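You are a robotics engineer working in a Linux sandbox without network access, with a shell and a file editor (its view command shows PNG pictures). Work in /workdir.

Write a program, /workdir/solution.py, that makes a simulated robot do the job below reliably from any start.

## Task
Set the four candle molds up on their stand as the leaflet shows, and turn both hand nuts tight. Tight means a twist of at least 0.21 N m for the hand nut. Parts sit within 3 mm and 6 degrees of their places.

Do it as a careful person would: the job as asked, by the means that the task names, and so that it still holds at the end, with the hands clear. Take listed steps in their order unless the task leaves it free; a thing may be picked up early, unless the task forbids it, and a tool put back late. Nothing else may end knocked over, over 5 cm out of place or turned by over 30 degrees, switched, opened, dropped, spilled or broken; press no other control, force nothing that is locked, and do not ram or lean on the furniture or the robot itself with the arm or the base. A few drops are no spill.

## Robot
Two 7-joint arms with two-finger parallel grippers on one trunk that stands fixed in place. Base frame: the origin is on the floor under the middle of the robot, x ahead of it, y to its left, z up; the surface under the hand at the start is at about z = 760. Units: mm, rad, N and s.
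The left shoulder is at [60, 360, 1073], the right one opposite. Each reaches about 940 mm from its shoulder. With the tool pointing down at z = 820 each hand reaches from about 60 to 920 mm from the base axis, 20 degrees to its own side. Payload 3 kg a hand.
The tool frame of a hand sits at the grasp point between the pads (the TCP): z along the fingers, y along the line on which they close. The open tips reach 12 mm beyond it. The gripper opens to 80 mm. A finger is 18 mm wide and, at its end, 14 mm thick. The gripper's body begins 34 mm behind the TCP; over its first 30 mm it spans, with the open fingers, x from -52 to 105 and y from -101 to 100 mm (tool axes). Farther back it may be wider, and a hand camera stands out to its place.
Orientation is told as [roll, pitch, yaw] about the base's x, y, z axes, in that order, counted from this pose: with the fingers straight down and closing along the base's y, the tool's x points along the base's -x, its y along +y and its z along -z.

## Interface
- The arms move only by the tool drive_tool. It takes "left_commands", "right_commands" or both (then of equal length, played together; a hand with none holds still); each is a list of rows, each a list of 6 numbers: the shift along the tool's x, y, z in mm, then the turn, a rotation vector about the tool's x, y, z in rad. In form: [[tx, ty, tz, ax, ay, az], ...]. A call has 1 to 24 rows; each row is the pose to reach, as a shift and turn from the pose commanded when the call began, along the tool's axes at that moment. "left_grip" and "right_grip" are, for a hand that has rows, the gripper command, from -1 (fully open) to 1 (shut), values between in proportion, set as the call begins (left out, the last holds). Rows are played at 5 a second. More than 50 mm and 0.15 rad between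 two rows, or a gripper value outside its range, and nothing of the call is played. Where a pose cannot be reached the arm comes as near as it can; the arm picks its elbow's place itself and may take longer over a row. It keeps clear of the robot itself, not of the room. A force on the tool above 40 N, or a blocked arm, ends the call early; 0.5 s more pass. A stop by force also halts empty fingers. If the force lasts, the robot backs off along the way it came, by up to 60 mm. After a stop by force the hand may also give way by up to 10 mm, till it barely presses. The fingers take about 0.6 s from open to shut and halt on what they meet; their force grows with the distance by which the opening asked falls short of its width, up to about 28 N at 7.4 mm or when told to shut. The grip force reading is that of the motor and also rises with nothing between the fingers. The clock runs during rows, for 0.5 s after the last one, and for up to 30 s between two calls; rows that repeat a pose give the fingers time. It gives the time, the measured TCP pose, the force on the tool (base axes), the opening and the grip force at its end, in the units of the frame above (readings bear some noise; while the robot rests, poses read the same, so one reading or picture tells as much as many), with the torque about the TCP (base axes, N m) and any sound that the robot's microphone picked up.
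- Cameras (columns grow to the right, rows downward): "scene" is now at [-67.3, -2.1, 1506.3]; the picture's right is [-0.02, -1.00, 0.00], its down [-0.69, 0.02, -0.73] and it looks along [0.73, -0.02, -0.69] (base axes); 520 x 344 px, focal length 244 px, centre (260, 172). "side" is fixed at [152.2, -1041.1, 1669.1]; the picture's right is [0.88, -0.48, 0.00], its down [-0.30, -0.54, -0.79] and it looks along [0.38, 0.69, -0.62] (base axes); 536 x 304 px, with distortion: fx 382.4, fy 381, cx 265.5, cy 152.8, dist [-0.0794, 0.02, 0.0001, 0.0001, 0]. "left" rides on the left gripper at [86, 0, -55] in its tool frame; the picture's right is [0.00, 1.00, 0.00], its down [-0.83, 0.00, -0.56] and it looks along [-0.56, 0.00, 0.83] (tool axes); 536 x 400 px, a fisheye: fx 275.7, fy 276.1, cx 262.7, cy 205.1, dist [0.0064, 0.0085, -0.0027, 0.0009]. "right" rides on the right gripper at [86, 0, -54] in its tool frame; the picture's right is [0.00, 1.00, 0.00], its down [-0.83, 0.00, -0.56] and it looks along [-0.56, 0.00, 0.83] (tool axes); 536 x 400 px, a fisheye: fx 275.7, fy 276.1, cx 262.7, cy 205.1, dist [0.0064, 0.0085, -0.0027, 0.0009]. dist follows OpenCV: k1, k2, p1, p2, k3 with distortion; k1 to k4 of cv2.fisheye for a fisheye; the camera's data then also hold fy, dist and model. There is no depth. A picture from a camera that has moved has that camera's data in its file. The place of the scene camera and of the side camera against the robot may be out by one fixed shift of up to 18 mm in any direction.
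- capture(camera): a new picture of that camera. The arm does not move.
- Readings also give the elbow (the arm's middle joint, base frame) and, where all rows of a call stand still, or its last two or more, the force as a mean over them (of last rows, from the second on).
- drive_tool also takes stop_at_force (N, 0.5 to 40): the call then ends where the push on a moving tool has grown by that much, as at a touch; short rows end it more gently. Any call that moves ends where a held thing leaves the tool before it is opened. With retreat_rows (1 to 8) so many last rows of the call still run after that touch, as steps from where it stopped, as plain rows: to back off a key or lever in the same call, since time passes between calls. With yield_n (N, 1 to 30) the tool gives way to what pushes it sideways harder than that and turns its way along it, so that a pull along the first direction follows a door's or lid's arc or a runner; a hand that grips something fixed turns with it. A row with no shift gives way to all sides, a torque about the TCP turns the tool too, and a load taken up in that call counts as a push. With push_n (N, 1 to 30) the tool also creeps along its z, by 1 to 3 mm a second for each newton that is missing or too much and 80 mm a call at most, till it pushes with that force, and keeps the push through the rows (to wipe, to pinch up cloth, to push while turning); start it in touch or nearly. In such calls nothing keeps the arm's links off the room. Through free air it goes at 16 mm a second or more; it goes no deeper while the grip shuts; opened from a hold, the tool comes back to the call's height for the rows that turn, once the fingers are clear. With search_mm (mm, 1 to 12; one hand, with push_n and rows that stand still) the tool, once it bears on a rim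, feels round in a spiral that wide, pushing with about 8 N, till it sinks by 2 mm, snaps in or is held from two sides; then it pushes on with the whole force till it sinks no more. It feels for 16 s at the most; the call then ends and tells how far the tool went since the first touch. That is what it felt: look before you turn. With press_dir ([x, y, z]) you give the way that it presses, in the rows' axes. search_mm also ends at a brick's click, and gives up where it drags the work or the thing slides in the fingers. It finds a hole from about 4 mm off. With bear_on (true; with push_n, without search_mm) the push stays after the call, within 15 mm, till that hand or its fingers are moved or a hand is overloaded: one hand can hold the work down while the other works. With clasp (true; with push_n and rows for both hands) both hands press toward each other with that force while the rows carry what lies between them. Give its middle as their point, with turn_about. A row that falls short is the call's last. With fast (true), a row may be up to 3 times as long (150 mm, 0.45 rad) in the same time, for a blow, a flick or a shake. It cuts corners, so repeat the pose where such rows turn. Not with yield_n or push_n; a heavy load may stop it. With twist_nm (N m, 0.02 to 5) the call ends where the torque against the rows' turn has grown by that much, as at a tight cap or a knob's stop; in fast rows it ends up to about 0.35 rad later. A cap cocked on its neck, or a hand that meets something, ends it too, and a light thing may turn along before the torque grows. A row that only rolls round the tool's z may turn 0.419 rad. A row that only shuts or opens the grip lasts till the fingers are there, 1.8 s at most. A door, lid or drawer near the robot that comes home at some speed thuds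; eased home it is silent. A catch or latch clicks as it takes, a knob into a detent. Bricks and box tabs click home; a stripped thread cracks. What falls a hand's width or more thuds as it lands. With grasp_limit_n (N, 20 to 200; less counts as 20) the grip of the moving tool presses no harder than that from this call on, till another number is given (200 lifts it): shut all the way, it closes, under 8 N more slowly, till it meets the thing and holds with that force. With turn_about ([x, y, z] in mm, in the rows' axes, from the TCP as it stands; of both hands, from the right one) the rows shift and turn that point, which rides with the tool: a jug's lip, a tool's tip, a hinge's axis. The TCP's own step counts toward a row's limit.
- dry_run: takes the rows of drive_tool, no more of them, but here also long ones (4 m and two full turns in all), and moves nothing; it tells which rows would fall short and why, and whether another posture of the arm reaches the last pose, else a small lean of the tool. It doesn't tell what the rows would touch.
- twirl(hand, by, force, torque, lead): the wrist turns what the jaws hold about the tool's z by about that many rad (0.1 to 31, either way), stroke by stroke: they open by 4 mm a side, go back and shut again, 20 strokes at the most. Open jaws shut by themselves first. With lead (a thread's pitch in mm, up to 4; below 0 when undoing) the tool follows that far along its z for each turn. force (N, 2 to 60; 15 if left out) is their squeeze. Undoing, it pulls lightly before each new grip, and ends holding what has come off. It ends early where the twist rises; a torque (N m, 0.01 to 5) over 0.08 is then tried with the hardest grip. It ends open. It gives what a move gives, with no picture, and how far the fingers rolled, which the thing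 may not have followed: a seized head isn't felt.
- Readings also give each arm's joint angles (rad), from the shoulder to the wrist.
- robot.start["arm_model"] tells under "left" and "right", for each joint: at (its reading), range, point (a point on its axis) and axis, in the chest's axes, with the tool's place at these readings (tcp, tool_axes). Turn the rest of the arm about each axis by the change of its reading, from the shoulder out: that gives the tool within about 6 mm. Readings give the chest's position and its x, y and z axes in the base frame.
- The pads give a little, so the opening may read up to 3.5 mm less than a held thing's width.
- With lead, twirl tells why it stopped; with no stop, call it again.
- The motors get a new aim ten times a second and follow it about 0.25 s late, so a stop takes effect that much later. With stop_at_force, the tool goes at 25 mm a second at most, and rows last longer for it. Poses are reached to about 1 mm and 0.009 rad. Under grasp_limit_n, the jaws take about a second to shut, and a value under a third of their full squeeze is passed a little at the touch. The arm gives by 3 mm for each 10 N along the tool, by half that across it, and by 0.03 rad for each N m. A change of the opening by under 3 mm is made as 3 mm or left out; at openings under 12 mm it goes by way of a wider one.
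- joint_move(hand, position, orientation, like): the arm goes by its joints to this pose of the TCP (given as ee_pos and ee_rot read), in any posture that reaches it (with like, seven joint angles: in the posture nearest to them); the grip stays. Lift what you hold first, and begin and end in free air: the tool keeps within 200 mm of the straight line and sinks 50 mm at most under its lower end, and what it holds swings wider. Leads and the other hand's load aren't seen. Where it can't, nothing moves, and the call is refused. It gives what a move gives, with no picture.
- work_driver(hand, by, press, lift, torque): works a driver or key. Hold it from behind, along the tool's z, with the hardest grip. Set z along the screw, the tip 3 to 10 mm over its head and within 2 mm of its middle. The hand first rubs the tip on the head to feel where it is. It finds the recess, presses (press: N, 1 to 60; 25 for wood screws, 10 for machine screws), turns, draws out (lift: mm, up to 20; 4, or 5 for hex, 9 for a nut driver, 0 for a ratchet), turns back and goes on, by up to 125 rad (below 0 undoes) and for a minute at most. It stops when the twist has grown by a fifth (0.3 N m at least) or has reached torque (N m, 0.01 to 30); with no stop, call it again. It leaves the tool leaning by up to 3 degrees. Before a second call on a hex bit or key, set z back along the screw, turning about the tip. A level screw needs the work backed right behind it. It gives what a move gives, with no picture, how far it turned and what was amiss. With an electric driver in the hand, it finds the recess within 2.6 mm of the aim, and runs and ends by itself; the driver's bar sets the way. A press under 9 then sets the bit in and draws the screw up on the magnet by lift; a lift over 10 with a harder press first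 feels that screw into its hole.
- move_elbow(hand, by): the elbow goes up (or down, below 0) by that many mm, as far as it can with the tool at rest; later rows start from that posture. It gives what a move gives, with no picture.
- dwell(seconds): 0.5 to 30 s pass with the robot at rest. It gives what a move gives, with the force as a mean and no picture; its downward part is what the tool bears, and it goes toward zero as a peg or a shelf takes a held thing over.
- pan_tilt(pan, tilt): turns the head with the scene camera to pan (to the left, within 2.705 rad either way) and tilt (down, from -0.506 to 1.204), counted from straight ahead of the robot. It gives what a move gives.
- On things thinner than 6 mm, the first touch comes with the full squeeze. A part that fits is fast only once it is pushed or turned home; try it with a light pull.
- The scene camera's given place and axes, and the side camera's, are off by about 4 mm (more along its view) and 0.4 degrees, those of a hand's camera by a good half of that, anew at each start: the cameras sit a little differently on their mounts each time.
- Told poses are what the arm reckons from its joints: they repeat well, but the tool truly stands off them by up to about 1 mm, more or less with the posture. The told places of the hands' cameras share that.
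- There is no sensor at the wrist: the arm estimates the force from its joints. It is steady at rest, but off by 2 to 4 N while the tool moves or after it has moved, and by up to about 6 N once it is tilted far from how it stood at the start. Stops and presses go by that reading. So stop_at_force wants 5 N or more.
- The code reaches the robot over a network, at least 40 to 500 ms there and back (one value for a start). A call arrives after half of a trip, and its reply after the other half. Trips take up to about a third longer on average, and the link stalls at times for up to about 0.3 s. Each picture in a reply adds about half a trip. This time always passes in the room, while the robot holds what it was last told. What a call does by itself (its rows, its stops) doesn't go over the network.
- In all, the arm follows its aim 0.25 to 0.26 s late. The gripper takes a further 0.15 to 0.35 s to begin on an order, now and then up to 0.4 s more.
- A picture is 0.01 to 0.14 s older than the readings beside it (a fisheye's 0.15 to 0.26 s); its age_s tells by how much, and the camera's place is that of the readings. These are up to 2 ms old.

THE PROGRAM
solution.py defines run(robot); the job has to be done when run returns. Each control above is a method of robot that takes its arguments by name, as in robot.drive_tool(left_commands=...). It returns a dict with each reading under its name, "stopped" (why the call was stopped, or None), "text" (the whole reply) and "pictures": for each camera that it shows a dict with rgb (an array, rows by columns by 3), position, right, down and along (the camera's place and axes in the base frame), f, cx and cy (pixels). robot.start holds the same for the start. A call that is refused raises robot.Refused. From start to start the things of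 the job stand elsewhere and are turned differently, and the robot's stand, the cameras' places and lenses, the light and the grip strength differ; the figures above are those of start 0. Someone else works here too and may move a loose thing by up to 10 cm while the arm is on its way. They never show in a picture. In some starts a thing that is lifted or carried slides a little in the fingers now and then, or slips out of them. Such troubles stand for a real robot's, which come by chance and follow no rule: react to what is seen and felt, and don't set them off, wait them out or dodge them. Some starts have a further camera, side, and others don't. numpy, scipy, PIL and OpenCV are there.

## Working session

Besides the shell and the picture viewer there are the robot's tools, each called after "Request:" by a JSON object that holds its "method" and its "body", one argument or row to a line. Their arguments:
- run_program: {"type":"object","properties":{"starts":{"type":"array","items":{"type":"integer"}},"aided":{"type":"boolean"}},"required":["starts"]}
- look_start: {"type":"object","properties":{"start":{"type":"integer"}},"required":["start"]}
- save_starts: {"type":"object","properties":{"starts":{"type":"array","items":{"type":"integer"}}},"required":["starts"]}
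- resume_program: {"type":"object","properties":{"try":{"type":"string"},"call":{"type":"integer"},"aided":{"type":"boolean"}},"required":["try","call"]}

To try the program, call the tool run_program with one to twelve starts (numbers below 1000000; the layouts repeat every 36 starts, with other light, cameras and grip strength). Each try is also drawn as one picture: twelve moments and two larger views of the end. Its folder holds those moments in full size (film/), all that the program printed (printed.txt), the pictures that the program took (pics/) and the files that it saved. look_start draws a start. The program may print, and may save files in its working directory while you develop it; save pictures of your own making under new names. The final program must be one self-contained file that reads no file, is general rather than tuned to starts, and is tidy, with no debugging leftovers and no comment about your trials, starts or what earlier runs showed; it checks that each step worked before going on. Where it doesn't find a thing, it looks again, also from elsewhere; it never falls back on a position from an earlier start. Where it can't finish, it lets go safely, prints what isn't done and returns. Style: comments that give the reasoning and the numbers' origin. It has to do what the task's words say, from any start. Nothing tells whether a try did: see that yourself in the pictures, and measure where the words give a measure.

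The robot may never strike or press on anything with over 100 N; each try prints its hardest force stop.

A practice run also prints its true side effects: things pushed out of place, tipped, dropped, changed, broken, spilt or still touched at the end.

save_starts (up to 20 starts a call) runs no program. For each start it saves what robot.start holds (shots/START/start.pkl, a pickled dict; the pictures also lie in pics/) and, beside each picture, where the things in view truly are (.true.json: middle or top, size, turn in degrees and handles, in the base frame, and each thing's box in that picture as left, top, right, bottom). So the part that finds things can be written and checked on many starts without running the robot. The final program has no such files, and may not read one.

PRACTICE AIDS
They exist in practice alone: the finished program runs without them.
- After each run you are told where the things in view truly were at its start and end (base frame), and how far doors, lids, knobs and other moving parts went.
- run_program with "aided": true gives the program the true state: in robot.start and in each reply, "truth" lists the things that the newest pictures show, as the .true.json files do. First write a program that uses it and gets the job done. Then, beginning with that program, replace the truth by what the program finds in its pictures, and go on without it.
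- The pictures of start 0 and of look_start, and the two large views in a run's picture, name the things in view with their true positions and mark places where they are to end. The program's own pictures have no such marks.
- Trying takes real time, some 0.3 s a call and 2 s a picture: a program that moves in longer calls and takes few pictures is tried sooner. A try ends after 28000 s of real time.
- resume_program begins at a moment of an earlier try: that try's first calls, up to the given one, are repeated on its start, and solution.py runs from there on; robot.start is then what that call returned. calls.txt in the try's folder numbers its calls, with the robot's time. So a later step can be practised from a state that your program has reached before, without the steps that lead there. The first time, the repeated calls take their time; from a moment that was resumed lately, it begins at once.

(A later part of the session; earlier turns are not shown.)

```bash
cd /workdir && cat src/a_geom.py src/c_hand.py
```

```text
import copy

import cv2
import numpy as np
from scipy import ndimage
from scipy.spatial import cKDTree
from scipy.spatial.transform import Rotation

# ---------------------------------------------------------------------------
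# Sizes of the kit in mm, measured in close pictures of the hand cameras.
# Every part has its origin at the middle of its foot; long parts lie along y.
# ---------------------------------------------------------------------------
DESK_Z = 760.0              # as the task gives it; the board's fit refines it
BOARD = (165.0, 365.0, 12.0)
BLOCK, BLOCK_AT = (43.0, 47.5, 28.0), (95.0, -242.5, 12.0)    # the pins' block, fixed on it
BLOCK_HOLES = [(x, y, 4.0) for x in (-25, 25) for y in (-27.5, 27.5)]    # their floors
BASE = (45.0, 160.0, 18.0)  # the stand's base: half width, half length, height
BASE_FEET = 5.0
RING_Y = (96.0, 32.0, -32.0, -96.0)
RING_IN, RING_OUT, RING_TOP = 20.6, 24.0, 26.2
STUD_Y = (140.0, -140.0)
STUD_SHOULDER, STUD_TOP = 110.0, 138.0
FOOT_R, FLANGE_R, FLANGE_FOOT, FLANGE_H = 19.1, 20.0, 2.2, 14.0
SPIGOT_R, SPIGOT_H, PLUG_TOP_R, PLUG_H = 15.2, 22.0, 13.7, 25.0
FUNNEL_R = 4.2
TUBE_R, BORE_R, TUBE_H = 18.0, 15.5, 80.0
ROD_R, KNOB_R, KNOB_FOOT, PIN_H = 1.8, 6.5, 106.0, 122.0
BAR = (24.0, 158.0, 10.0)
POUR_R, STUD_HOLE_R = 12.0, 4.3
NUT_FLAT, NUT_H, NUT_HOLE_R, BOSS_R, BOSS_H = 15.0, 17.0, 4.1, 9.0, 5.2

X, Y, Z = np.eye(3)


def unit(v):
    return v / (np.linalg.norm(v, axis=-1, keepdims=True) + 1e-12)


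def turn(vector):
    return Rotation.from_rotvec(vector).as_matrix()


def rot_z(degrees):
    return turn(np.radians(degrees) * Z)


def turn_of(matrix):
    return Rotation.from_matrix(matrix).as_rotvec()


def wrap(degrees, period=360.0):
    return (degrees + period / 2) % period - period / 2


class Frame:
    """A place and its axes (the columns of R)."""

    def __init__(self, p=(0, 0, 0), R=None):
        self.p = np.array(p, float)
        self.R = np.eye(3) if R is None else np.array(R, float)

    def __matmul__(self, other):
        return Frame(self.out(other.p), self.R @ other.R)

    def inv(self):
        return Frame(-self.p @ self.R, self.R.T)

    def out(self, points):
        return np.asarray(points, float) @ self.R.T + self.p

    def into(self, points):
        return (np.asarray(points, float) - self.p) @ self.R

    def moved(self, shift=(0, 0, 0), spin=(0, 0, 0)):
        return Frame(self.p + shift, turn(np.array(spin, float)) @ self.R)

    @property
    def yaw(self):
        return np.degrees(np.arctan2(-self.R[0, 1], self.R[1, 1]))

    @property
    def tilt(self):
        return np.degrees(np.arccos(np.clip(self.R[2, 2], -1, 1)))


class Solid:
    """A box, or a cylinder along z, by its middle and half sizes."""

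    def __init__(self, middle, half, rounded=False):
        self.middle, self.half = np.array(middle, float), np.array(half, float)
        self.rounded = rounded

    def distance(self, points):
        q = np.abs(points - self.middle)
        if self.rounded:
            q = np.stack([np.hypot(q[..., 0], q[..., 1]), q[..., 2]], -1) - self.half[1:]
        else:
            q = q - self.half
        return np.sqrt((np.maximum(q, 0) ** 2).sum(-1)) + np.minimum(q.max(-1), 0)

    def hides(self, points, eye, grow):
        """Which points have this solid, grown by so many mm, between them and the eye."""
        o, d, half = points - self.middle, eye - points + 1e-9, self.half + grow
        a, b = (-half - o) / d, (half - o) / d
        near, far = np.minimum(a, b).max(-1), np.maximum(a, b).min(-1)
        if self.rounded:
            dd = (d[:, :2] ** 2).sum(-1)
            mid = -(o[:, :2] * d[:, :2]).sum(-1) / dd
            room = mid ** 2 - ((o[:, :2] ** 2).sum(-1) - half[0] ** 2) / dd
            root = np.sqrt(np.maximum(room, 0))
            near = np.maximum(near, mid - root)
            far = np.where(room > 0, np.minimum(far, mid + root), -1)
        return np.maximum(near, 0) < np.minimum(far, 1)

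    def skin(self, step):
        """Points on the surface, about a step apart."""
        axes = [np.linspace(-h, h, int(np.ceil(2 * h / step)) + 1) for h in self.half]
        if self.rounded:
            r = self.half[0]
            a = np.linspace(0, 2 * np.pi, max(6, int(2 * np.pi * r / step)), endpoint=False)
            rim = np.stack([np.cos(a), np.sin(a), 0 * a], -1) * r
            points = [rim + z * Z for z in axes[2]] + [rim[::2] / 2 + self.half[2] * Z]
            return np.vstack(points) + self.middle
        grid = np.stack(np.meshgrid(*axes), -1).reshape(-1, 3)
        return grid[(np.abs(grid) > self.half - 1e-6).any(-1)] + self.middle


def box(x0, x1, y0, y1, z0, z1):
    low, high = np.array([x0, y0, z0], float), np.array([x1, y1, z1], float)
    return Solid((low + high) / 2, np.abs(high - low) / 2)


def slab(size):
    return box(-size[0], size[0], -size[1], size[1], 0, size[2])


def cylinder(r, z0, z1, y=0.0):
    return Solid((0, y, (z0 + z1) / 2), (r, r, abs(z1 - z0) / 2), True)


SOLIDS = {
    "stand": [slab(BASE)]
    + [cylinder(5, BASE[2], STUD_SHOULDER, y) for y in STUD_Y]
    + [cylinder(4, STUD_SHOULDER, STUD_TOP, y) for y in STUD_Y]
    + [cylinder(RING_OUT, BASE[2], RING_TOP, y) for y in RING_Y],
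    "plug": [cylinder(FLANGE_R, FLANGE_FOOT, FLANGE_H), cylinder(FOOT_R, 0, FLANGE_FOOT),
             cylinder(SPIGOT_R, FLANGE_H, SPIGOT_H), cylinder(PLUG_TOP_R, SPIGOT_H, PLUG_H)],
    "tube": [cylinder(TUBE_R, 0, TUBE_H)],
    "pin": [cylinder(ROD_R, 0, KNOB_FOOT), cylinder(KNOB_R, KNOB_FOOT, PIN_H)],
    "bar": [slab(BAR)],
    "nut": [cylinder(BOSS_R, 0, BOSS_H), cylinder(NUT_FLAT, BOSS_H, NUT_H)],
    "block": [slab(BLOCK)],
    "board": [slab(BOARD)] + [box(-104, -36, y - 5, y + 5, 0, 24) for y in (-65, 65)],  # bar rests
}
HEIGHT = {"stand": BASE[2], "plug": PLUG_H, "tube": TUBE_H, "pin": PIN_H, "bar": BAR[2],
          "nut": NUT_H, "block": BLOCK[2], "board": BOARD[2]}


def part_skin(kind, frame, step):
    return frame.out(np.vstack([solid.skin(step) for solid in SOLIDS[kind]]))


def hand_solids(gap):
    """The hand in its tool frame, as the other hand's camera shows it."""
    g = gap / 2
    solids = [box(-22, 22, -103, 103, -60, -34), box(-29, 29, -103, 103, -100, -60),
              box(-52, -29, -16, 16, -83, -47),      # the box opposite the camera
              box(74, 108, -13, 13, -82, -47),       # the camera
              box(29, 80, -6, 6, -96, -66),          # its bracket
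              cylinder(46, -270, -100), box(-33, 33, -92, 92, -152, -100)]
    for s in (-1, 1):                                # a finger slants out behind its pad
        solids += [box(-9, 9, s * g, s * (g + 14.5), -5, 12),
                   box(-10, 10, s * (g + 6), s * (g + 20), -13, -5),
                   box(-10.5, 10.5, s * (g + 2), s * (g + 26), -34, -13)]
    return solids


# ---------------------------------------------------------------------------
# The arms
# ---------------------------------------------------------------------------
DOWN = np.diag([-1.0, 1.0, -1.0])   # the tool's axes with the fingers straight down
UPPER_ARM, FOREARM = 326.6, 392.8   # from the arm's model in robot.start
STRETCH = UPPER_ARM + FOREARM - 6   # the most that is asked from shoulder to wrist
ROW_MM, ROW_RAD = 40.0, 0.13        # a little under what a row may take


class Trouble(Exception):
    """A step did not work; the text says what was seen or felt."""


def tool_axes(yaw, lean=0.0):
    """A lean below 0 tips the hand about its closing line so that the camera rides high."""
    return rot_z(yaw) @ turn(-np.radians(lean) * Y) @ DOWN


def swing_to(a, b):
    """The shortest turn that takes direction a to direction b."""
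    axis = np.cross(a, b)
    return unit(axis) * np.arctan2(np.linalg.norm(axis), a @ b)


class Hand:
    """One arm. Rows count from the commanded pose, which no reading gives: aim tracks it."""

    def __init__(self, robot, side):
        self.robot, self.side = robot, side
        self.sign = 1 if side == "left" else -1
        self.shoulder = np.array(robot.start["chest position"]) + [60, 360 * self.sign, 0]
        self.mount, self.bias, self.sightings = Frame(), np.zeros(3), []
        self.shunned = []     # poses that the arm did not get to, or not away from
        self.fence = None     # the y beyond which the parked other hand is in the way
        self.wall = np.inf    # the y of a wall on the left
        self.read(robot.start)
        self.aim = self.pose

    def read(self, reply):
        angles = Rotation.from_euler("xyz", reply[self.side + "_ee_rot"])
        self.reading = Frame(reply[self.side + "_ee_pos"], angles.as_matrix() @ DOWN)
        self.pose = self.reading.moved(self.bias)
        self.gap = reply[self.side + "_finger_gap"]
        self.stopped, self.said = reply["stopped"], reply["text"]
        self.fell_short = "out of reach" in self.said

    def wrist(self, p, z):
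        """The wrist's middle: 207 mm behind the TCP and 88 mm across, toward the shoulder."""
        back = p - 207 * z
        to_shoulder = self.shoulder - back
        return back + 88 * unit(to_shoulder - z * (to_shoulder * z).sum(-1, keepdims=True))

    def slack(self, p, z):
        """How many mm of reach are left at this TCP with the fingers along z."""
        return STRETCH - np.linalg.norm(self.wrist(p, z) - self.shoulder, axis=-1)

    def within(self, frame, spare):
        """The pose, drawn toward the shoulder if it leaves less reach than that."""
        for _ in range(3):
            inward = unit((self.shoulder - self.wrist(frame.p, frame.R[:, 2])) * [1, 1, 0])
            frame = frame.moved(max(0.0, spare - self.slack(frame.p, frame.R[:, 2])) * inward)
        return frame

    def forearm(self, p, z):
        """The direction from the elbow to the wrist, with the elbow on top."""
        line = self.wrist(p, z) - self.shoulder
        span = np.linalg.norm(line, axis=-1, keepdims=True)
        along, up = line / span, unit(Z - line * line[..., 2:] / span ** 2)
        ahead = (span ** 2 + FOREARM ** 2 - UPPER_ARM ** 2) / (2 * span)
        return unit(ahead * along - np.sqrt(np.maximum(FOREARM ** 2 - ahead ** 2, 0)) * up)

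    def roll(self, p, R):
        """Degrees from the middle of the last joint's range."""
        x, y = ((self.forearm(p, R[..., 2]) * R[..., i]).sum(-1) for i in (0, 1))
        return wrap(np.degrees(np.arctan2(-y, -x)) + 45 * self.sign)

    def overbent(self, p, z):
        """The wrist bends back by 33 degrees at most, and the forearm's crank takes 12 of them."""
        forearm = self.forearm(p, z)
        return (z * unit(Z - forearm * forearm[..., 2:])).sum(-1) > np.sin(np.radians(18))

    def split(self, frame):
        """A pose's yaw, counted so that the last joint stays in range, and its lean."""
        lean = swing_to(-Z, frame.R[:, 2])
        yaw = Frame(R=turn(-lean) @ frame.R @ DOWN).yaw
        about = self.roll(frame.p, frame.R) - self.roll(frame.p, DOWN)
        return about + wrap(yaw - about), lean @ rot_z(yaw)

    def route(self, start, goal, step):
        """Poses from start to goal. Yaw and lean change apart, so a held part stays upright."""
        (yaw0, lean0), (yaw1, lean1) = self.split(start), self.split(goal)
        least = min(self.slack(f.p, f.R[:, 2]) for f in (start, goal)) - 3
        sweep = np.linalg.norm((goal.p - start.p)[:2]) + 3 * abs(yaw1 - yaw0)
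        count = max(1, int(np.ceil(np.linalg.norm(goal.p - start.p) / step)))
        while True:
            poses = []
            for t in np.arange(count + 1) / count:
                R = rot_z(yaw0 + t * (yaw1 - yaw0)) @ turn(lean0 + t * (lean1 - lean0)) @ DOWN
                # A stretched arm stalls, so a wide sweep bows inward to leave 30 mm of reach.
                spare = min(30, least + 0.3 * sweep * min(t, 1 - t))
                poses.append(self.within(Frame(start.p + t * (goal.p - start.p), R), spare))
            if all(np.linalg.norm(b.p - a.p) < step + 5
                   and np.linalg.norm(turn_of(a.R.T @ b.R)) < ROW_RAD
                   for a, b in zip(poses, poses[1:])):
                return poses[1:]
            count += 1

    def play(self, poses, **options):
        for i in range(0, len(poses), 24):
            steps = [self.aim.inv() @ pose for pose in poses[i:i + 24]]
            rows = [np.r_[s.p, turn_of(s.R)].tolist() for s in steps]
            self.read(self.robot.drive_tool(**{self.side + "_commands": rows}, **options))
            if self.stopped or self.fell_short:      # either makes the pose reached the aim
                self.aim = self.pose
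                return
            self.aim = self.aim @ steps[-1]

    def check_arrival(self, goal):
        if self.stopped or np.linalg.norm(self.pose.p - goal.p) > 8:
            self.aim = self.pose
            self.shunned += [goal, self.pose] * (self.gap > 5)    # unless a lost load stopped it
            raise Trouble(f"the {self.side} arm did not get to its goal: "
                          f"{self.stopped or 'it is out of reach'}")

    def move(self, *goals, step=ROW_MM):
        """Goes through free air. The arm lags 0.25 s, so it rests two rows at each corner."""
        legs = zip((self.aim,) + goals, goals)
        self.play([pose for a, b in legs for pose in self.route(a, b, step) + [b] * 2])
        self.check_arrival(goals[-1])

    def feel(self, *goals, force):
        """Goes slowly through the goals; tells whether a touch of that force ended it."""
        legs = zip((self.aim,) + goals, goals)
        poses = [pose for a, b in legs for pose in self.route(a, b, 4.5)]
        self.play(poses + poses[-1:] * 2, stop_at_force=force)
        if self.fell_short:
            self.check_arrival(goals[-1])
        if not self.stopped and np.linalg.norm(self.pose.p - self.aim.p) > 3:
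            self.play([self.pose] * 2)      # held up with no stop: do not stay pressing
            return True
        return bool(self.stopped)

    def grip(self, gap):
        self.play([self.aim] * 3, **{self.side + "_grip": float(np.clip(1 - gap / 40, -1, 1))})

    def look(self):
        """A picture. The camera's told place is steadier than the TCP's, so it sets the aim.

        The two readings differ by the camera's seat and by a fixed shift of up to 1 mm.
        """
        picture = self.robot.capture(camera=self.side)["pictures"][self.side]
        view = View(picture, self.pose, self.gap, self.mount)
        self.sightings.append((self.reading, view.told))
        rows = [np.hstack([tcp.R, np.eye(3)]) for tcp, _ in self.sightings] + [0.3 * np.eye(6)[3:]]
        shifts = [eye.p - tcp.p for tcp, eye in self.sightings] + [np.zeros(3)]
        seat, self.bias = np.split(np.linalg.lstsq(np.vstack(rows), np.hstack(shifts))[0], 2)
        axes = Rotation.from_matrix([tcp.R.T @ eye.R for tcp, eye in self.sightings]).mean()
        self.aim = self.pose = view.tool = view.told @ Frame(seat, axes.as_matrix()).inv()
        return view
```

```bash
cd /workdir && cat src/d_find.py src/e_plan.py; cat mk.py
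```

```text
# ---------------------------------------------------------------------------
# Finding things anywhere on the desk
# ---------------------------------------------------------------------------
CELL = 1.5     # mm; the search covers the desk as far as the arms reach
GRID = np.stack(np.meshgrid(np.arange(500, 980, CELL), np.arange(-720, 480, CELL), 0.0,
                            indexing="ij"), -1)[:, :, 0]

# How a thing stands out from above: the height over the board at which it does, the mix of
# log colours, its shape (half width, half length, corner radius, and the width of the rim that
# counts) and the turns worth trying.
SIGNS = {
    "board": (0, (-1, 0, 1), (BOARD[0], BOARD[1], 0, 40), range(-12, 13, 3)),
    "stand": (BASE[2], (1, 0, -1), (BASE[0], BASE[1], 0, 20), range(-48, 49, 3)),
    "bar": (18, (1, 0, -1), (BAR[0], BAR[1], 0, 12), range(-90, 90, 3)),
    "plug": (13, (1, -1, 0), (19, 19, 19, 19), [0]),
    "nut": (9, (0, 0, -1), (14, 14, 14, 14), [0]),                 # against the blue board
    "fallen nut": (9, (-0.5, 0, -0.5), (14, 14, 14, 14), [0]),     # against the brown desk
    "tube": (TUBE_H, (0.3, 0.4, 0.3), (TUBE_R, TUBE_R, TUBE_R, 2.5), [0]),
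    "lying tube": (16, (0, 0.5, 0.5), (12, 39, 0, 12), range(-90, 90, 15)),
    "pin": (6, (0.5, 1, -0.7), (KNOB_R, KNOB_R, KNOB_R, KNOB_R), [0]),    # a fallen one's knob
}


def stencil(shape, yaw):
    """Weights that take a shape's mean, less the mean of what lies close round it."""
    wide, long, corner, rim = shape
    band = 2.5 if rim < 4 else 5.0 if wide < 20 else 12.0
    n = int((np.hypot(wide, long) + 2 * band) / CELL)
    xy = np.mgrid[-n:n + 1, -n:n + 1].transpose(1, 2, 0) * CELL @ rot_z(yaw)[:2, :2]
    q = np.abs(xy) - [wide - corner, long - corner]
    d = np.linalg.norm(np.maximum(q, 0), axis=-1) + np.minimum(q.max(-1), 0) - corner
    inside, around = (d <= 0) & (d >= -rim), (d > band / 2) & (d < band * 1.5)
    if rim < 4:      # a tube's bore is darker than its rim too
        around |= (d < -rim - 1) & (d > -rim - 5)
    return (inside / inside.sum() - around / around.sum()).astype(np.float32)


def spots(views, sign, floor, count, allowed=True):
    """The likeliest places of a thing, best first, as frames on the board's level."""
    height, mix, shape, yaws = SIGNS[sign]
    points = GRID + (floor + height) * Z
    total, weights = 0.0, 0.0
    for view in views:
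        coarse = points[2::4, 2::4]
        seen = view.shows(coarse.reshape(-1, 3)).reshape(coarse.shape[:2])
        near = (200 / np.linalg.norm(coarse - view.eye.p, axis=-1)) ** 3
        weight = cv2.resize(seen * near, points.shape[1::-1])
        total += weight * (np.log(np.maximum(view.sample(view.project(points)), 0) + 12) @ mix)
        weights += weight
    # The views agree only on what really lies at this height; the rest is smeared.
    seen = (weights > 0.03).astype(np.float32)
    picture = (total / (weights + 1e-6)).astype(np.float32) * seen
    best, best_yaw = np.full(seen.shape, -9.0), np.zeros(seen.shape)
    for yaw in yaws:
        weight, answer = stencil(shape, yaw), 0.0
        for side in (1, -1):
            part = np.maximum(side * weight, 0)
            cover = cv2.filter2D(seen, -1, part, borderType=cv2.BORDER_CONSTANT)
            mean = cv2.filter2D(picture, -1, part, borderType=cv2.BORDER_CONSTANT) / (cover + 1e-3)
            answer += np.where(cover > 0.6, side * mean, -9)
        best_yaw[answer > best] = yaw
        best = np.maximum(best, answer)
    found, best = [], np.where(allowed, best, -9)
    while len(found) < count and best.max() > 0.08:
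        i = np.unravel_index(np.argmax(best), best.shape)
        found.append(Frame(GRID[i] + floor * Z, rot_z(best_yaw[i])))
        best[np.linalg.norm(GRID - GRID[i], axis=-1) < max(20, shape[0] * 1.3)] = -9
    return found


def nearest_views(views, point, count=3):
    views = [v for v in views if v.shows(point, 15)[0]]
    return sorted(views, key=lambda v: np.linalg.norm(v.eye.p - point))[:count]


def resting_poses(sign, spot, tipped):
    """The poses in which a thing seen at this spot may lie: upright, or any other."""
    if sign == "lying tube":
        R = spot.R @ turn(np.pi / 2 * X)
        return [Frame(spot.p + 12 * Z - R[:, 2] * TUBE_H / 2, R)] * tipped
    if sign == "pin":
        axes = [rot_z(h) @ turn(np.radians(88) * Y) for h in range(0, 360, 10)]
        return [Frame(spot.p + 3 * Z - R[:, 2] * (PIN_H - 8), R) for R in axes] * tipped
    kind = sign.split()[-1]
    spins = [rot_z(a) for a in ((0, 22.5) if kind == "nut" else (0,))]
    if kind == "bar":    # on its rests, which are 12 mm high, on the board, or half on something
        slopes = [turn(s * v) for s in (-1, 1) for v in (0.06 * X, 0.3 * Y)]
        poses = [Frame(6 * Z, R) for R in slopes] if tipped else [Frame(12 * Z), Frame()]
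        return [spot @ pose for pose in poses]
    if not tipped:
        return [Frame(spot.p, spot.R @ R) for R in spins]
    if kind not in ("plug", "nut"):
        return []
    # Leaning on the board's edge, on the side, on two rims, or upside down.
    axes = [rot_z(h) @ turn(np.radians(t) * Y) for t in (42, 90, 125) for h in range(0, 360, 45)]
    axes = [R @ spin for R in axes + [turn(np.pi * Y)] for spin in spins]
    return [Frame(spot.p + 9 * Z - R[:, 2] * HEIGHT[kind] / 2, R) for R in axes]


def best_pose(views, kind, starts, others):
    """Fits from every start, and once more from the best few."""
    def refit(frame, windows):
        spin = {"nut": 15, "stand": 3, "bar": 3, "board": 3}.get(kind, 0)
        if frame.tilt > 1:
            free = freedom((5, 5, 5), (15, 15, spin), frame.R)
        else:
            free = freedom((6, 6, 4), (0, 0, spin))
        return fit(views, kind, frame, free, others, windows, PIN_H - 8 if kind == "pin" else None)
    fits = sorted((refit(s, (9, 5, 2.5)) for s in starts), key=lambda f: -f.score)[:4]
    return max((refit(f.frame, (5, 3, 2, 2)) for f in fits), key=lambda f: f.merit, default=None)


# ---------------------------------------------------------------------------
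# Choosing grasps
# ---------------------------------------------------------------------------
WIDTH = {"plug": 30.0, "tube": 2 * TUBE_R, "pin": 2 * KNOB_R, "nut": 2 * NUT_FLAT,
         "bar": 2 * BAR[0]}
OPEN_BY = 12.0                         # the jaws pass a part this much wider than it is
LEANS = np.arange(-67.5, 53, 7.5)      # of the hand against the part's own axis
RISE = {"plug": 40, "pin": 40, "tube": 120, "bar": 40, "nut": 30}   # straight up, till it is free
RUN_UP = 20.0                          # pushing fingers come down this far behind a part
STANDS_UP = {"plug": 37.5, "nut": 22.5, "tube": 7.5}   # let go so far off upright, it settles

# In the board's frame: the desk, the wall on the left, and the room kept clear for the things
# behind the board, the shirt beside it and the leaflet, which leans back by 20 degrees.
DESK_EDGE, WALL = -195.0, 700.0
LEAFLET = Frame((175, 0, 0), turn(0.3 * Y)), box(0, 100, -225, 225, 0, 280)
ROOM = [(Frame(), box(DESK_EDGE, 600, -900, 900, -50, 0)),
        (Frame(), box(235, 600, -900, 900, 0, 70)),
        (Frame(), box(DESK_EDGE, 600, 555, 900, 0, 70)), LEAFLET]


def grasp(kind, yaw, lean):
    """The tool's pose in a part's frame. The pads' middle lies 3.5 mm beyond the TCP."""
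    R = tool_axes(yaw, lean)
    hang = 8.5 * abs(R[2, 2]) + 9 * abs(R[2, 0])       # from that middle to the lowest corner
    height = {"plug": FLANGE_H + 2 + hang, "tube": TUBE_H - 2, "pin": PIN_H - 7, "bar": BAR[2] - 2,
              "nut": BOSS_H + 1 + hang if abs(lean) < 90 else NUT_H - 2 - hang}[kind]
    return Frame(height * Z - 3.5 * R[:, 2], R)


def grasp_yaws(kind):
    return {"bar": (90, -90), "nut": np.arange(0, 360, 45)}.get(kind, np.arange(0, 360, 10))


def hand_skin(gap):
    """Points on the hand in its tool frame, close together on the fingers."""
    return np.vstack([s.skin(7.0 if s.half.max() < 10 else 60.0) for s in hand_solids(gap)])


class Clutter:
    """What the hand must not touch: points on the parts, and the flat things as solids."""

    def __init__(self, things):
        self.board = next(frame for kind, frame in things if kind == "board")
        self.flats = [(self.board @ frame, solid) for frame, solid in ROOM]
        points = []
        for kind, frame in things:
            for solid in SOLIDS[kind]:
                if not solid.rounded:
                    self.flats.append((frame, solid))
                if solid.half[0] < 100:
                    points.append(frame.out(solid.skin(7.0 if solid.rounded else 12.0)))
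        self.points = np.vstack(points)
        self.tree = cKDTree(self.points)

    def leaves_room(self, skin):
        """Whether a part with these surface points is well on the desk and reaches into nothing."""
        return (self.board.into(skin)[:, 0].min() > DESK_EDGE + 20
                and all(solid.distance(frame.into(skin)).min() > -4 for frame, solid in self.flats)
                and self.tree.query(skin)[0].min() > 2)

    def clearance(self, hand, P, R, gap):
        """The mm between all this and the hand, for each of many poses close together."""
        near = self.points[np.linalg.norm(self.points - P.mean(0), axis=-1) < 190]
        clear = np.full(len(P), 50.0)
        if len(near):
            local = ((near - P[:, None]) @ R).astype(np.float32)
            clear = np.min([s.distance(local).min(1) for s in hand_solids(gap)], 0)
        skin = hand_skin(gap)
        tips = skin[:, 2] > -6
        skin = skin @ R.transpose(0, 2, 1) + P[:, None]
        # The wrist and the forearm behind it, as balls of 65 mm.
        wrist = hand.wrist(P, R[:, :, 2])[:, None]
        balls = wrist + np.array([0, 70, 140])[:, None] * unit(hand.shoulder - wrist)
        clear = np.minimum(clear, self.tree.query(balls)[0].min(1) - 65)
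        for frame, solid in self.flats:
            # The tips may come closer to what the parts lie on: its height is well known.
            scale = np.where(tips & (solid.half[0] > 100) & (solid.half[2] < 30), 3, 1)
            clear = np.minimum(clear, (solid.distance(frame.into(skin)) * scale).min(1))
            clear = np.minimum(clear, solid.distance(frame.into(balls)).min(1) - 65)
        return clear


def best_poses(hand, poses, gap, clutter, entry):
    """Of {lean: poses}, the best pose of each lean that has one, as {lean: (cost, pose)}.

    The hand has to reach the pose from so many mm straight above it.
    """
    leans = np.array([lean for lean in poses for _ in poses[lean]])
    flat = [pose for lean in poses for pose in poses[lean]]
    P, R = np.array([f.p for f in flat]), np.array([f.R for f in flat])
    slack = np.minimum(hand.slack(P, R[:, :, 2]), hand.slack(P + entry * Z, R[:, :, 2]))
    roll = hand.roll(P, R)
    camera_low = np.degrees(np.arctan2(-R[:, 2, 0], -R[:, 2, 2]))
    askew = np.degrees(np.arcsin(np.minimum(np.abs(R[:, 2, 1]), 1)))     # the closing line's slope
    wrist = hand.wrist(P, R[:, :, 2])
    across = hand.sign * (np.array([P, P - 207 * R[:, :, 2]])[..., 1] - hand.fence) - [[0], [65]]
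    # Rolled clockwise, the left arm swings its elbow out, as if the wrist went 0.9 mm a degree.
    off_wall = hand.wall - wrist[:, 1] - 0.9 * np.maximum(-roll, 0)
    ok = np.flatnonzero((slack > 0) & (np.abs(roll) < 152) & (askew < 26) & (camera_low < 54)
                        & (camera_low > -69) & (across > 0).all(0) & (off_wall > 200))
    if len(ok) == 0:
        return {}
    clear = clutter.clearance(hand, P[ok], R[ok], gap)
    cost = (0.4 * np.maximum(10 - clear, 0) ** 2 + 0.1 * np.maximum(25 - clear, 0)
            + 0.2 * np.maximum(25 - slack[ok], 0) + 0.01 * np.abs(roll[ok]) + 0.5 * askew[ok]
            + 0.003 * camera_low[ok] ** 2 + 0.3 * np.maximum(camera_low[ok], 0)
            + 20 * hand.overbent(P[ok], R[ok, :, 2]))
    for bad in hand.shunned:      # the same spot, and turned by under 25 degrees
        cost += 30 * ((np.linalg.norm((P[ok] - bad.p)[:, :2], axis=-1) < 30)
                      & ((R[ok] * bad.R).sum((1, 2)) > 1 + 2 * np.cos(np.radians(25))))
    best = {}
    for i in np.argsort(cost):
        if clear[i] > 2:
            best.setdefault(leans[ok[i]], (cost[i], flat[ok[i]]))
    return best


def leans_for(kind, to_seat):
    """The wrist twirls a nut about the tool's axis, so that has to lie close to the stud's."""
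    return (-7.5, -6.0, -4.5, -3.0, 0.0, 3.0, 4.5, 6.0, 7.5) if kind == "nut" and to_seat else LEANS


def ways_to_take(hand, kind, frame, clutter, leans):
    """A tipped part or a dropped bar lies low, and may have to be held nearer to the fingertips."""
    ways = {}
    for lift in (0, 3, 6, 8) if frame.tilt > 10 or kind == "bar" else (0,):
        poses = {lean: [(frame @ grasp(kind, yaw, lean)).moved(lift * Z)
                        for yaw in grasp_yaws(kind)] for lean in leans}
        found = best_poses(hand, poses, WIDTH[kind] + OPEN_BY, clutter, RISE[kind])
        for lean, (cost, pose) in found.items():
            if lean not in ways or cost + 2 * lift < ways[lean][0]:
                ways[lean] = (cost + 2 * lift, pose)
    return ways


def ways_to_put(hand, kind, frame, clutter, leans):
    """A nut, being round on its stud, may go down at any turn."""
    yaws = grasp_yaws("plug" if kind == "nut" else kind)
    poses = {lean: [frame @ grasp(kind, yaw, lean) for yaw in yaws] for lean in leans}
    return best_poses(hand, poses, WIDTH[kind] + OPEN_BY, clutter, RISE[kind])


def ways_to_push(hand, kind, frame, heading, clutter):
    """Yields (cost, start, shift), ever farther, for shut fingers that push a part along."""
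    way, skin = rot_z(heading) @ X, part_skin(kind, frame, 5.0)
    foot = np.r_[skin.mean(0)[:2], skin[:, 2].min()]
    behind = foot + (((skin - foot) @ way).min() - RUN_UP - 15) * way    # a finger is 15 mm thick
    axes = [tool_axes(heading + yaw, lean)
            for yaw in range(0, 360, 90) for lean in (-40, -20, 0, 20)]
    starts = [Frame(behind + (4 - (hand_skin(0) @ R[2]).min()) * Z, R) for R in axes]
    costs = dict.fromkeys(range(len(starts)), 0.0)
    for far in range(0, 260, 20):
        poses = {i: [starts[i].moved(far * way)] for i in costs}
        found = best_poses(hand, poses, 0, clutter, 40)
        costs = {i: max(costs[i], found[i][0]) for i in found}
        if not costs or not clutter.leaves_room(skin + max(0, far - RUN_UP) * way):
            return
        best = min(costs, key=costs.get)
        yield costs[best], starts[best], far * way
# mk.py [final | DROPS | RUN CALL [STATECALL]]; env STOP=kind ends a dev run at that step
import sys,glob,pickle,os
s=''.join(open(f).read() for f in sorted(glob.glob('/workdir/src/*.py')))
if 'final' not in sys.argv:
    d=open('/workdir/dev_log.py').read().replace('STOP=None','STOP=%r'%os.environ.get('STOP'))
    if len(sys.argv)==2: d=d.replace('DROPS=None','DROPS=%r'%[a.split('+') for a in sys.argv[1].split(',')])
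    if len(sys.argv)>2:
        st=pickle.load(open(f'/workdir/runs/{sys.argv[1]}/state.pkl','rb'))['states']; c=int(sys.argv[2])
        d=d.replace('RESUME=None','RESUME=(%d,%r,%r)'%(c,pickle.dumps(st[int(sys.argv[-1])]),len(sys.argv)>3))
    s+=d
open('/workdir/solution.py','w').write(s); compile(s,'solution.py','exec')
```

```bash
cd /workdir && cat src/b_fit.py
```

```text
# ---------------------------------------------------------------------------
# Pictures, and fitting a part's outline to them
# ---------------------------------------------------------------------------
class View:
    """A picture of a hand's fisheye camera, with the hand's pose when it was taken."""

    def __init__(self, picture, tool, gap, mount):
        self.rgb = picture["rgb"].astype(np.float32)
        u, _, v = np.linalg.svd(np.array([picture["right"], picture["down"], picture["along"]]).T)
        self.told = Frame(picture["position"], u @ v)
        self.eye = self.told @ mount
        self.tool, self.gap = tool, gap
        self.f = np.array([picture["f"], picture.get("fy", picture["f"])])
        self.c = np.array([picture["cx"], picture["cy"]])
        self.k = np.array(picture.get("dist", [0, 0, 0, 0]), float)

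    def bend(self, angle):
        t = angle * angle
        return 1 + t * (self.k[0] + t * (self.k[1] + t * (self.k[2] + t * self.k[3])))

    def project(self, points):
        q = self.eye.into(points)
        r = np.hypot(q[..., 0], q[..., 1]) + 1e-9
        angle = np.arctan2(r, q[..., 2])
        return q[..., :2] * (angle * self.bend(angle) / r)[..., None] * self.f + self.c

    def sample(self, pixels):
        pixels = pixels.astype(np.float32)
        return cv2.remap(self.rgb, pixels[..., 0], pixels[..., 1], cv2.INTER_CUBIC)

    def shows(self, points, margin=6):
        """Which points lie in the picture and not behind the hand itself."""
        points = np.atleast_2d(points)
        pixels = self.project(points)
        seen = ((pixels > margin) & (pixels < np.array(self.rgb.shape[1::-1]) - margin)).all(-1)
        seen &= np.linalg.norm((pixels - self.c) / self.f, axis=-1) < 1.06   # black corners
        q, eye = self.tool.into(points), self.tool.into(self.eye.p)
        hand = hand_solids(self.gap)
        for solid in hand[:1] + hand[7:]:
            seen &= ~solid.hides(q, eye, 1.0)
        return seen


# Colour mixes that are high on the part's side of an edge; either of a pair may answer.
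# They are linear in R, G, B, so blur does not shift the edge, and a colour cast keeps their signs.
RED = np.array([1.0, -1.8, 0.0] * 2)               # a plug against anything else
WOOD = np.array([1.0, 0.0, -1.0] * 2)              # wood against the blue board
METAL = np.array([0.0, 0.0, 1.0] * 2)              # a ring's top against wood
LIGHT = np.array([0.4, 0.4, 0.2] * 2)
PALE = np.array([0.0, 0.0, 1.0, 0.7, 0.0, 0.0])    # brighter than the board or than the desk
ANY = np.zeros(6)                                  # any change of colour


def circle(r, z, mix, y=0.0, n=40):
    """Edge points as rows of place, direction, outward side and colour mix."""
    a = np.arange(n) * 2 * np.pi / n
    out = np.stack([np.cos(a), np.sin(a), 0 * a], -1)
    return np.hstack([out * r + [0, y, z], np.cross(Z, out), out, np.tile(mix, (n, 1))])


def line(a, b, out, mix, step):
    n = max(2, int(np.linalg.norm(b - a) / step))
    t = (np.arange(n)[:, None] + 1) / (n + 1)
    return np.hstack([a + t * (b - a), np.tile(np.r_[unit(b - a), out, mix], (n, 1))])


def limbs(eye, r, z0, z1, mix, step, y=0.0):
    """The two lines along which a cylinder meets its background."""
    heading = np.arctan2(eye[1] - y, eye[0])
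    half = np.arccos(min(1.0, r / (np.hypot(eye[0], eye[1] - y) + 1e-9)))
    sides = [np.array([np.cos(a), np.sin(a), 0]) for a in (heading - half, heading + half)]
    rows = np.vstack([line(s * r + [0, y, z0], s * r + [0, y, z1], s, mix, step) for s in sides])
    return rows if half > 0.2 else rows[:0]


def skyline(rim, eye, up):
    """Of the rim of a top (up 1) or a foot (up -1), the part with just one face in view."""
    ray = eye - rim[:, :3]
    rim = rim[((ray * rim[:, 6:9]).sum(-1) > 0) != (ray[:, 2] * up > 0)]
    rim[:, 8] = up
    return rim


def drum(eye, r, z0, z1, mix, n):
    return np.vstack([skyline(circle(r, z0, mix, n=n), eye, -1), limbs(eye, r, z0, z1, mix, 2.0),
                      skyline(circle(r, z1, mix, n=n), eye, 1)])


def prism(eye, corners, z0, z1, mix, step):
    ends = np.roll(corners, -1, 0)
    outs = unit(np.cross(ends - corners, Z))
    faces = ((eye - corners) * outs).sum(-1) > 0
    rows = []
    for i, (a, b) in enumerate(zip(corners, ends)):
        rows += [skyline(line(a + z * Z, b + z * Z, outs[i], mix, step), eye, up)
                 for z, up in ((z0, -1), (z1, 1))]
        if faces[i] != faces[i - 1]:
            rows.append(line(a + z0 * Z, a + z1 * Z, outs[i] + outs[i - 1], mix, step))
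    return np.vstack(rows)


def rectangle(size):
    return np.array([[1, 1, 0], [-1, 1, 0], [-1, -1, 0], [1, -1, 0]]) * np.array(size)


def outline(kind, eye):
    """The edges that a part shows to an eye, in the part's own frame."""
    rims, marks, inside = [], [], []     # against the background, on the part, in its bore
    above, below = bool(eye[2] > HEIGHT[kind]), bool(eye[2] < 0)
    if kind == "board":
        rims = [prism(eye, rectangle(BOARD), 0, BOARD[2], -WOOD, 15.0)]
    elif kind == "block":
        rims = [prism(eye, rectangle(BLOCK), 0, BLOCK[2], WOOD, 4.0)]
    elif kind == "stand":
        rims = [prism(eye, rectangle(BASE), BASE_FEET, BASE[2], WOOD, 6.0)]
        for y in RING_Y:
            marks += [circle(RING_OUT, RING_TOP, METAL, y), circle(RING_IN, RING_TOP, -METAL, y)]
    elif kind == "plug":
        rims = [skyline(circle(FOOT_R, 0, RED, n=60), eye, -1),
                drum(eye, FLANGE_R, FLANGE_FOOT, FLANGE_H, RED, 60),
                drum(eye, SPIGOT_R, FLANGE_H, SPIGOT_H, RED, 40),
                skyline(circle(PLUG_TOP_R, PLUG_H, RED), eye, 1)]
        marks = above * [circle(FUNNEL_R, PLUG_H, -LIGHT, n=24)]
    elif kind == "tube":
        end, far, up = (TUBE_H, 0, -1) if eye[2] > TUBE_H / 2 else (0, TUBE_H, 1)
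        rims = [limbs(eye, TUBE_R, 0, TUBE_H, ANY, 5.0), skyline(circle(TUBE_R, far, ANY), eye, up)]
        if abs(unit(eye - end * Z)[2]) > 0.25 and (above or below):
            marks = [circle(TUBE_R, end, PALE), circle(BORE_R, end, -LIGHT)]
            bore = circle(BORE_R, far, ANY)
            mouth = bore[:, :3] + (eye - bore[:, :3]) * (end - far) / (eye[2] - far)
            inside = [bore[np.hypot(mouth[:, 0], mouth[:, 1]) < BORE_R - 1.5]]
        else:
            rims.append(skyline(circle(TUBE_R, end, ANY), eye, -up))
    elif kind == "pin":
        rims = [drum(eye, KNOB_R, KNOB_FOOT, PIN_H, ANY, 24),
                limbs(eye, ROD_R, 0, KNOB_FOOT, ANY, 4.0)]
    elif kind == "bar":
        rims = [prism(eye, rectangle(BAR), 0, BAR[2], WOOD, 6.0)]
        marks = [circle(POUR_R, BAR[2], -LIGHT, y, 30) for y in RING_Y]
        marks += [circle(STUD_HOLE_R, BAR[2], -LIGHT, y, 14) for y in STUD_Y]
    else:
        a = np.radians(22.5 + 45 * np.arange(8))
        corners = np.stack([np.cos(a), np.sin(a), 0 * a], -1) * NUT_FLAT / np.cos(np.pi / 8)
        rims = [prism(eye, corners, BOSS_H, NUT_H, -PALE, 1.8)]
        marks = [drum(eye, BOSS_R, 0, BOSS_H, WOOD, 24)]
        marks += above * [circle(NUT_HOLE_R, NUT_H, -LIGHT, n=20)]
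        marks += below * [circle(NUT_HOLE_R, 0, -LIGHT, n=20)]
    rims = np.vstack(rims)
    if kind == "plug":       # red on red shows nothing
        for solid in SOLIDS[kind]:
            rims = rims[~solid.hides(eye + 2 * (rims[:, :3] - eye), eye, -0.3)]
    edges = np.vstack([rims] + marks)
    for solid in SOLIDS[kind]:
        edges = edges[~solid.hides(edges[:, :3], eye, -0.4)]
    return np.vstack([edges] + inside)


def visible_edges(view, kind, frame, others):
    """A part's edge points in the base frame, less those that something hides."""
    edges = outline(kind, frame.into(view.eye.p))
    edges = np.hstack([frame.out(edges[:, :3]), edges[:, 3:6] @ frame.R.T,
                       edges[:, 6:9] @ frame.R.T, edges[:, 9:]])
    edges = edges[view.shows(edges[:, :3])]
    if kind == "tube" and frame.tilt > 45:      # a lying one's end may be lit or in the shade
        edges[:, 9:] = ANY
    # Starting 3 mm toward the eye keeps what a part stands on from hiding it.
    points = edges[:, :3] + 3 * unit(view.eye.p - edges[:, :3])
    seen = np.ones(len(edges), bool)
    for other_kind, other in others:
        q, eye = other.into(points), other.into(view.eye.p)
        for solid in SOLIDS[other_kind]:
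            seen &= ~solid.hides(q, eye, 0.7)
    return edges[seen]


def match_edges(view, edges, window):
    """Looks across each edge for the real one.

    Gives its offset in pixels, how sure that is (0 to 1), and the pixels that the
    edge moves per mm of each base axis.
    """
    points = edges[:, :3]
    pixels = view.project(points)
    slope = np.stack([view.project(points + 0.1 * a) - pixels for a in (X, Y, Z)], -1) * 10
    along = unit(np.einsum("nij,nj->ni", slope, edges[:, 3:6]))
    across = along[:, ::-1] * [1, -1]
    across *= np.sign(np.einsum("ni,nij,nj->n", across, slope, edges[:, 6:9]) + 1e-9)[:, None]
    steps = np.arange(-window - 2, window + 2.01, 0.5)
    strip = sum(view.sample(pixels[:, None] + steps[:, None] * across[:, None] + t * along[:, None])
                for t in (-1, 0, 1)) / 3
    fall = -2 * ndimage.gaussian_filter1d(strip, 1.4, axis=1, order=1, mode="nearest")
    mix = edges[:, 9:].reshape(-1, 2, 3)
    strength = np.where(mix.any((1, 2))[:, None], np.einsum("nsc,nmc->nsm", fall, mix).max(-1),
                        np.linalg.norm(fall, axis=-1) * 0.6)
    peak = (strength >= np.roll(strength, 1, 1)) & (strength >= np.roll(strength, -1, 1))
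    nearness = np.exp(-(steps / window) ** 2) * (np.abs(steps) <= window)
    i = np.clip(np.argmax(strength * peak * nearness, 1), 1, len(steps) - 2)
    n = np.arange(len(i))
    before, top, after = strength[n, i - 1], strength[n, i], strength[n, i + 1]
    offset = steps[i] + 0.25 * np.clip((before - after) / (before - 2 * top + after - 1e-9), -1, 1)
    sure = np.clip((top - 1.5) / 4, 0, 1) * peak[n, i]     # grain makes about 1.5 levels a pixel
    return offset, sure, np.einsum("ni,nij->nj", across, slope)


class Fit:
    """A fitted pose; score is the share of the visible outline that was found on its place."""

    def __init__(self, frame, score, count, mount=None):
        self.frame, self.score, self.count, self.mount = frame, score, count, mount
        self.merit = count * (score - 0.5)     # points found, less points missed

    def refutes(self, least):
        """A thing that is all but hidden shows neither that it is there nor that it is gone."""
        return self.count > 20 and self.score < least


def freedom(shift, spin=(0, 0, 0), axes=np.eye(3)):
    """How far a fit may move a part: mm along and degrees about the given axes."""
    return np.block([[axes * np.array(shift), np.zeros((3, 3))],
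                     [np.zeros((3, 3)), axes * np.radians(spin)]])


def fit(views, kind, frame, free, others=(), windows=(7, 4, 2.5, 2), pivot=None, mount=None):
    """Moves a part's model till its outline lies on the edges in the pictures.

    With a mount given, the camera's seat on the hand is fitted too. Each picture
    may then also be off a little by itself, since the arm's pose is only reckoned.
    """
    pivot = Z * (HEIGHT[kind] / 2 if pivot is None else pivot)
    calibrating = mount is not None
    seat = freedom((3, 3, 3), (0.4, 0.4, 0.4))
    jitter = freedom((0.2, 0.2, 0.2), (0.04, 0.04, 0.04))
    size = 6 + calibrating * 6 * (1 + len(views))
    total, score, count = np.zeros(size), 0.0, 0
    start, views = frame, [copy.copy(v) for v in views]
    for window in windows:
        rows, offsets, sures = [], [], []
        for i, view in enumerate(views):
            edges = visible_edges(view, kind, frame, others)
            if len(edges) == 0:
                continue
            offset, sure, gain = match_edges(view, edges, window)
            row = np.zeros((len(edges), size))
            row[:, :6] = np.hstack([gain, np.cross(edges[:, :3] - frame.out(pivot), gain)]) @ free
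            if calibrating:
                lever = np.cross(edges[:, :3] - view.eye.p, gain)
                camera = -np.hstack([gain @ view.eye.R, lever @ view.eye.R])
                row[:, 6:12], row[:, 12 + 6 * i:18 + 6 * i] = camera @ seat, camera @ jitter
            rows.append(row), offsets.append(offset), sures.append(sure)
        if not rows:
            return Fit(start, 0.0, 0, mount)
        rows, offset, sure = np.vstack(rows), np.hstack(offsets), np.hstack(sures)
        step = np.zeros(size)
        for scale in np.geomspace(window, max(0.5, window / 4), 5):
            weight = sure / (1 + ((offset - rows @ step) / scale) ** 2) ** 2
            step = np.linalg.solve(rows.T @ (rows * weight[:, None]) + np.eye(size),
                                   rows.T @ (offset * weight) - total)
        total += step
        change = free @ total[:6]
        frame = start.moved(spin=change[3:])
        frame.p = start.out(pivot) + change[:3] - frame.R @ pivot
        score = float(np.mean((np.abs(offset - rows @ step) < 1.2) & (sure > 0.15)))
        count = len(offset)
        if calibrating:
            change = seat @ total[6:12]
            fitted = mount @ Frame(change[:3], turn(change[3:]))
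            for i, view in enumerate(views):
                own = jitter @ total[12 + 6 * i:18 + 6 * i]
                view.eye = view.told @ fitted @ Frame(own[:3], turn(own[3:]))
    return Fit(frame, score, count, fitted if calibrating else None)


def rod_contrast(view, frame):
    """How well both sides of a pin's rod lie on edges. It mirrors the room, so one may mislead."""
    rows = limbs(frame.into(view.eye.p), ROD_R, 10, KNOB_FOOT, ANY, 2.0)
    inner, outer = view.sample(view.project(frame.out(
        [rows[:, :3] + d * rows[:, 6:9] for d in (-0.6, 0.6)])))
    return np.sqrt(np.linalg.norm(inner - outer, axis=-1)).reshape(2, -1).min(0).sum()
```

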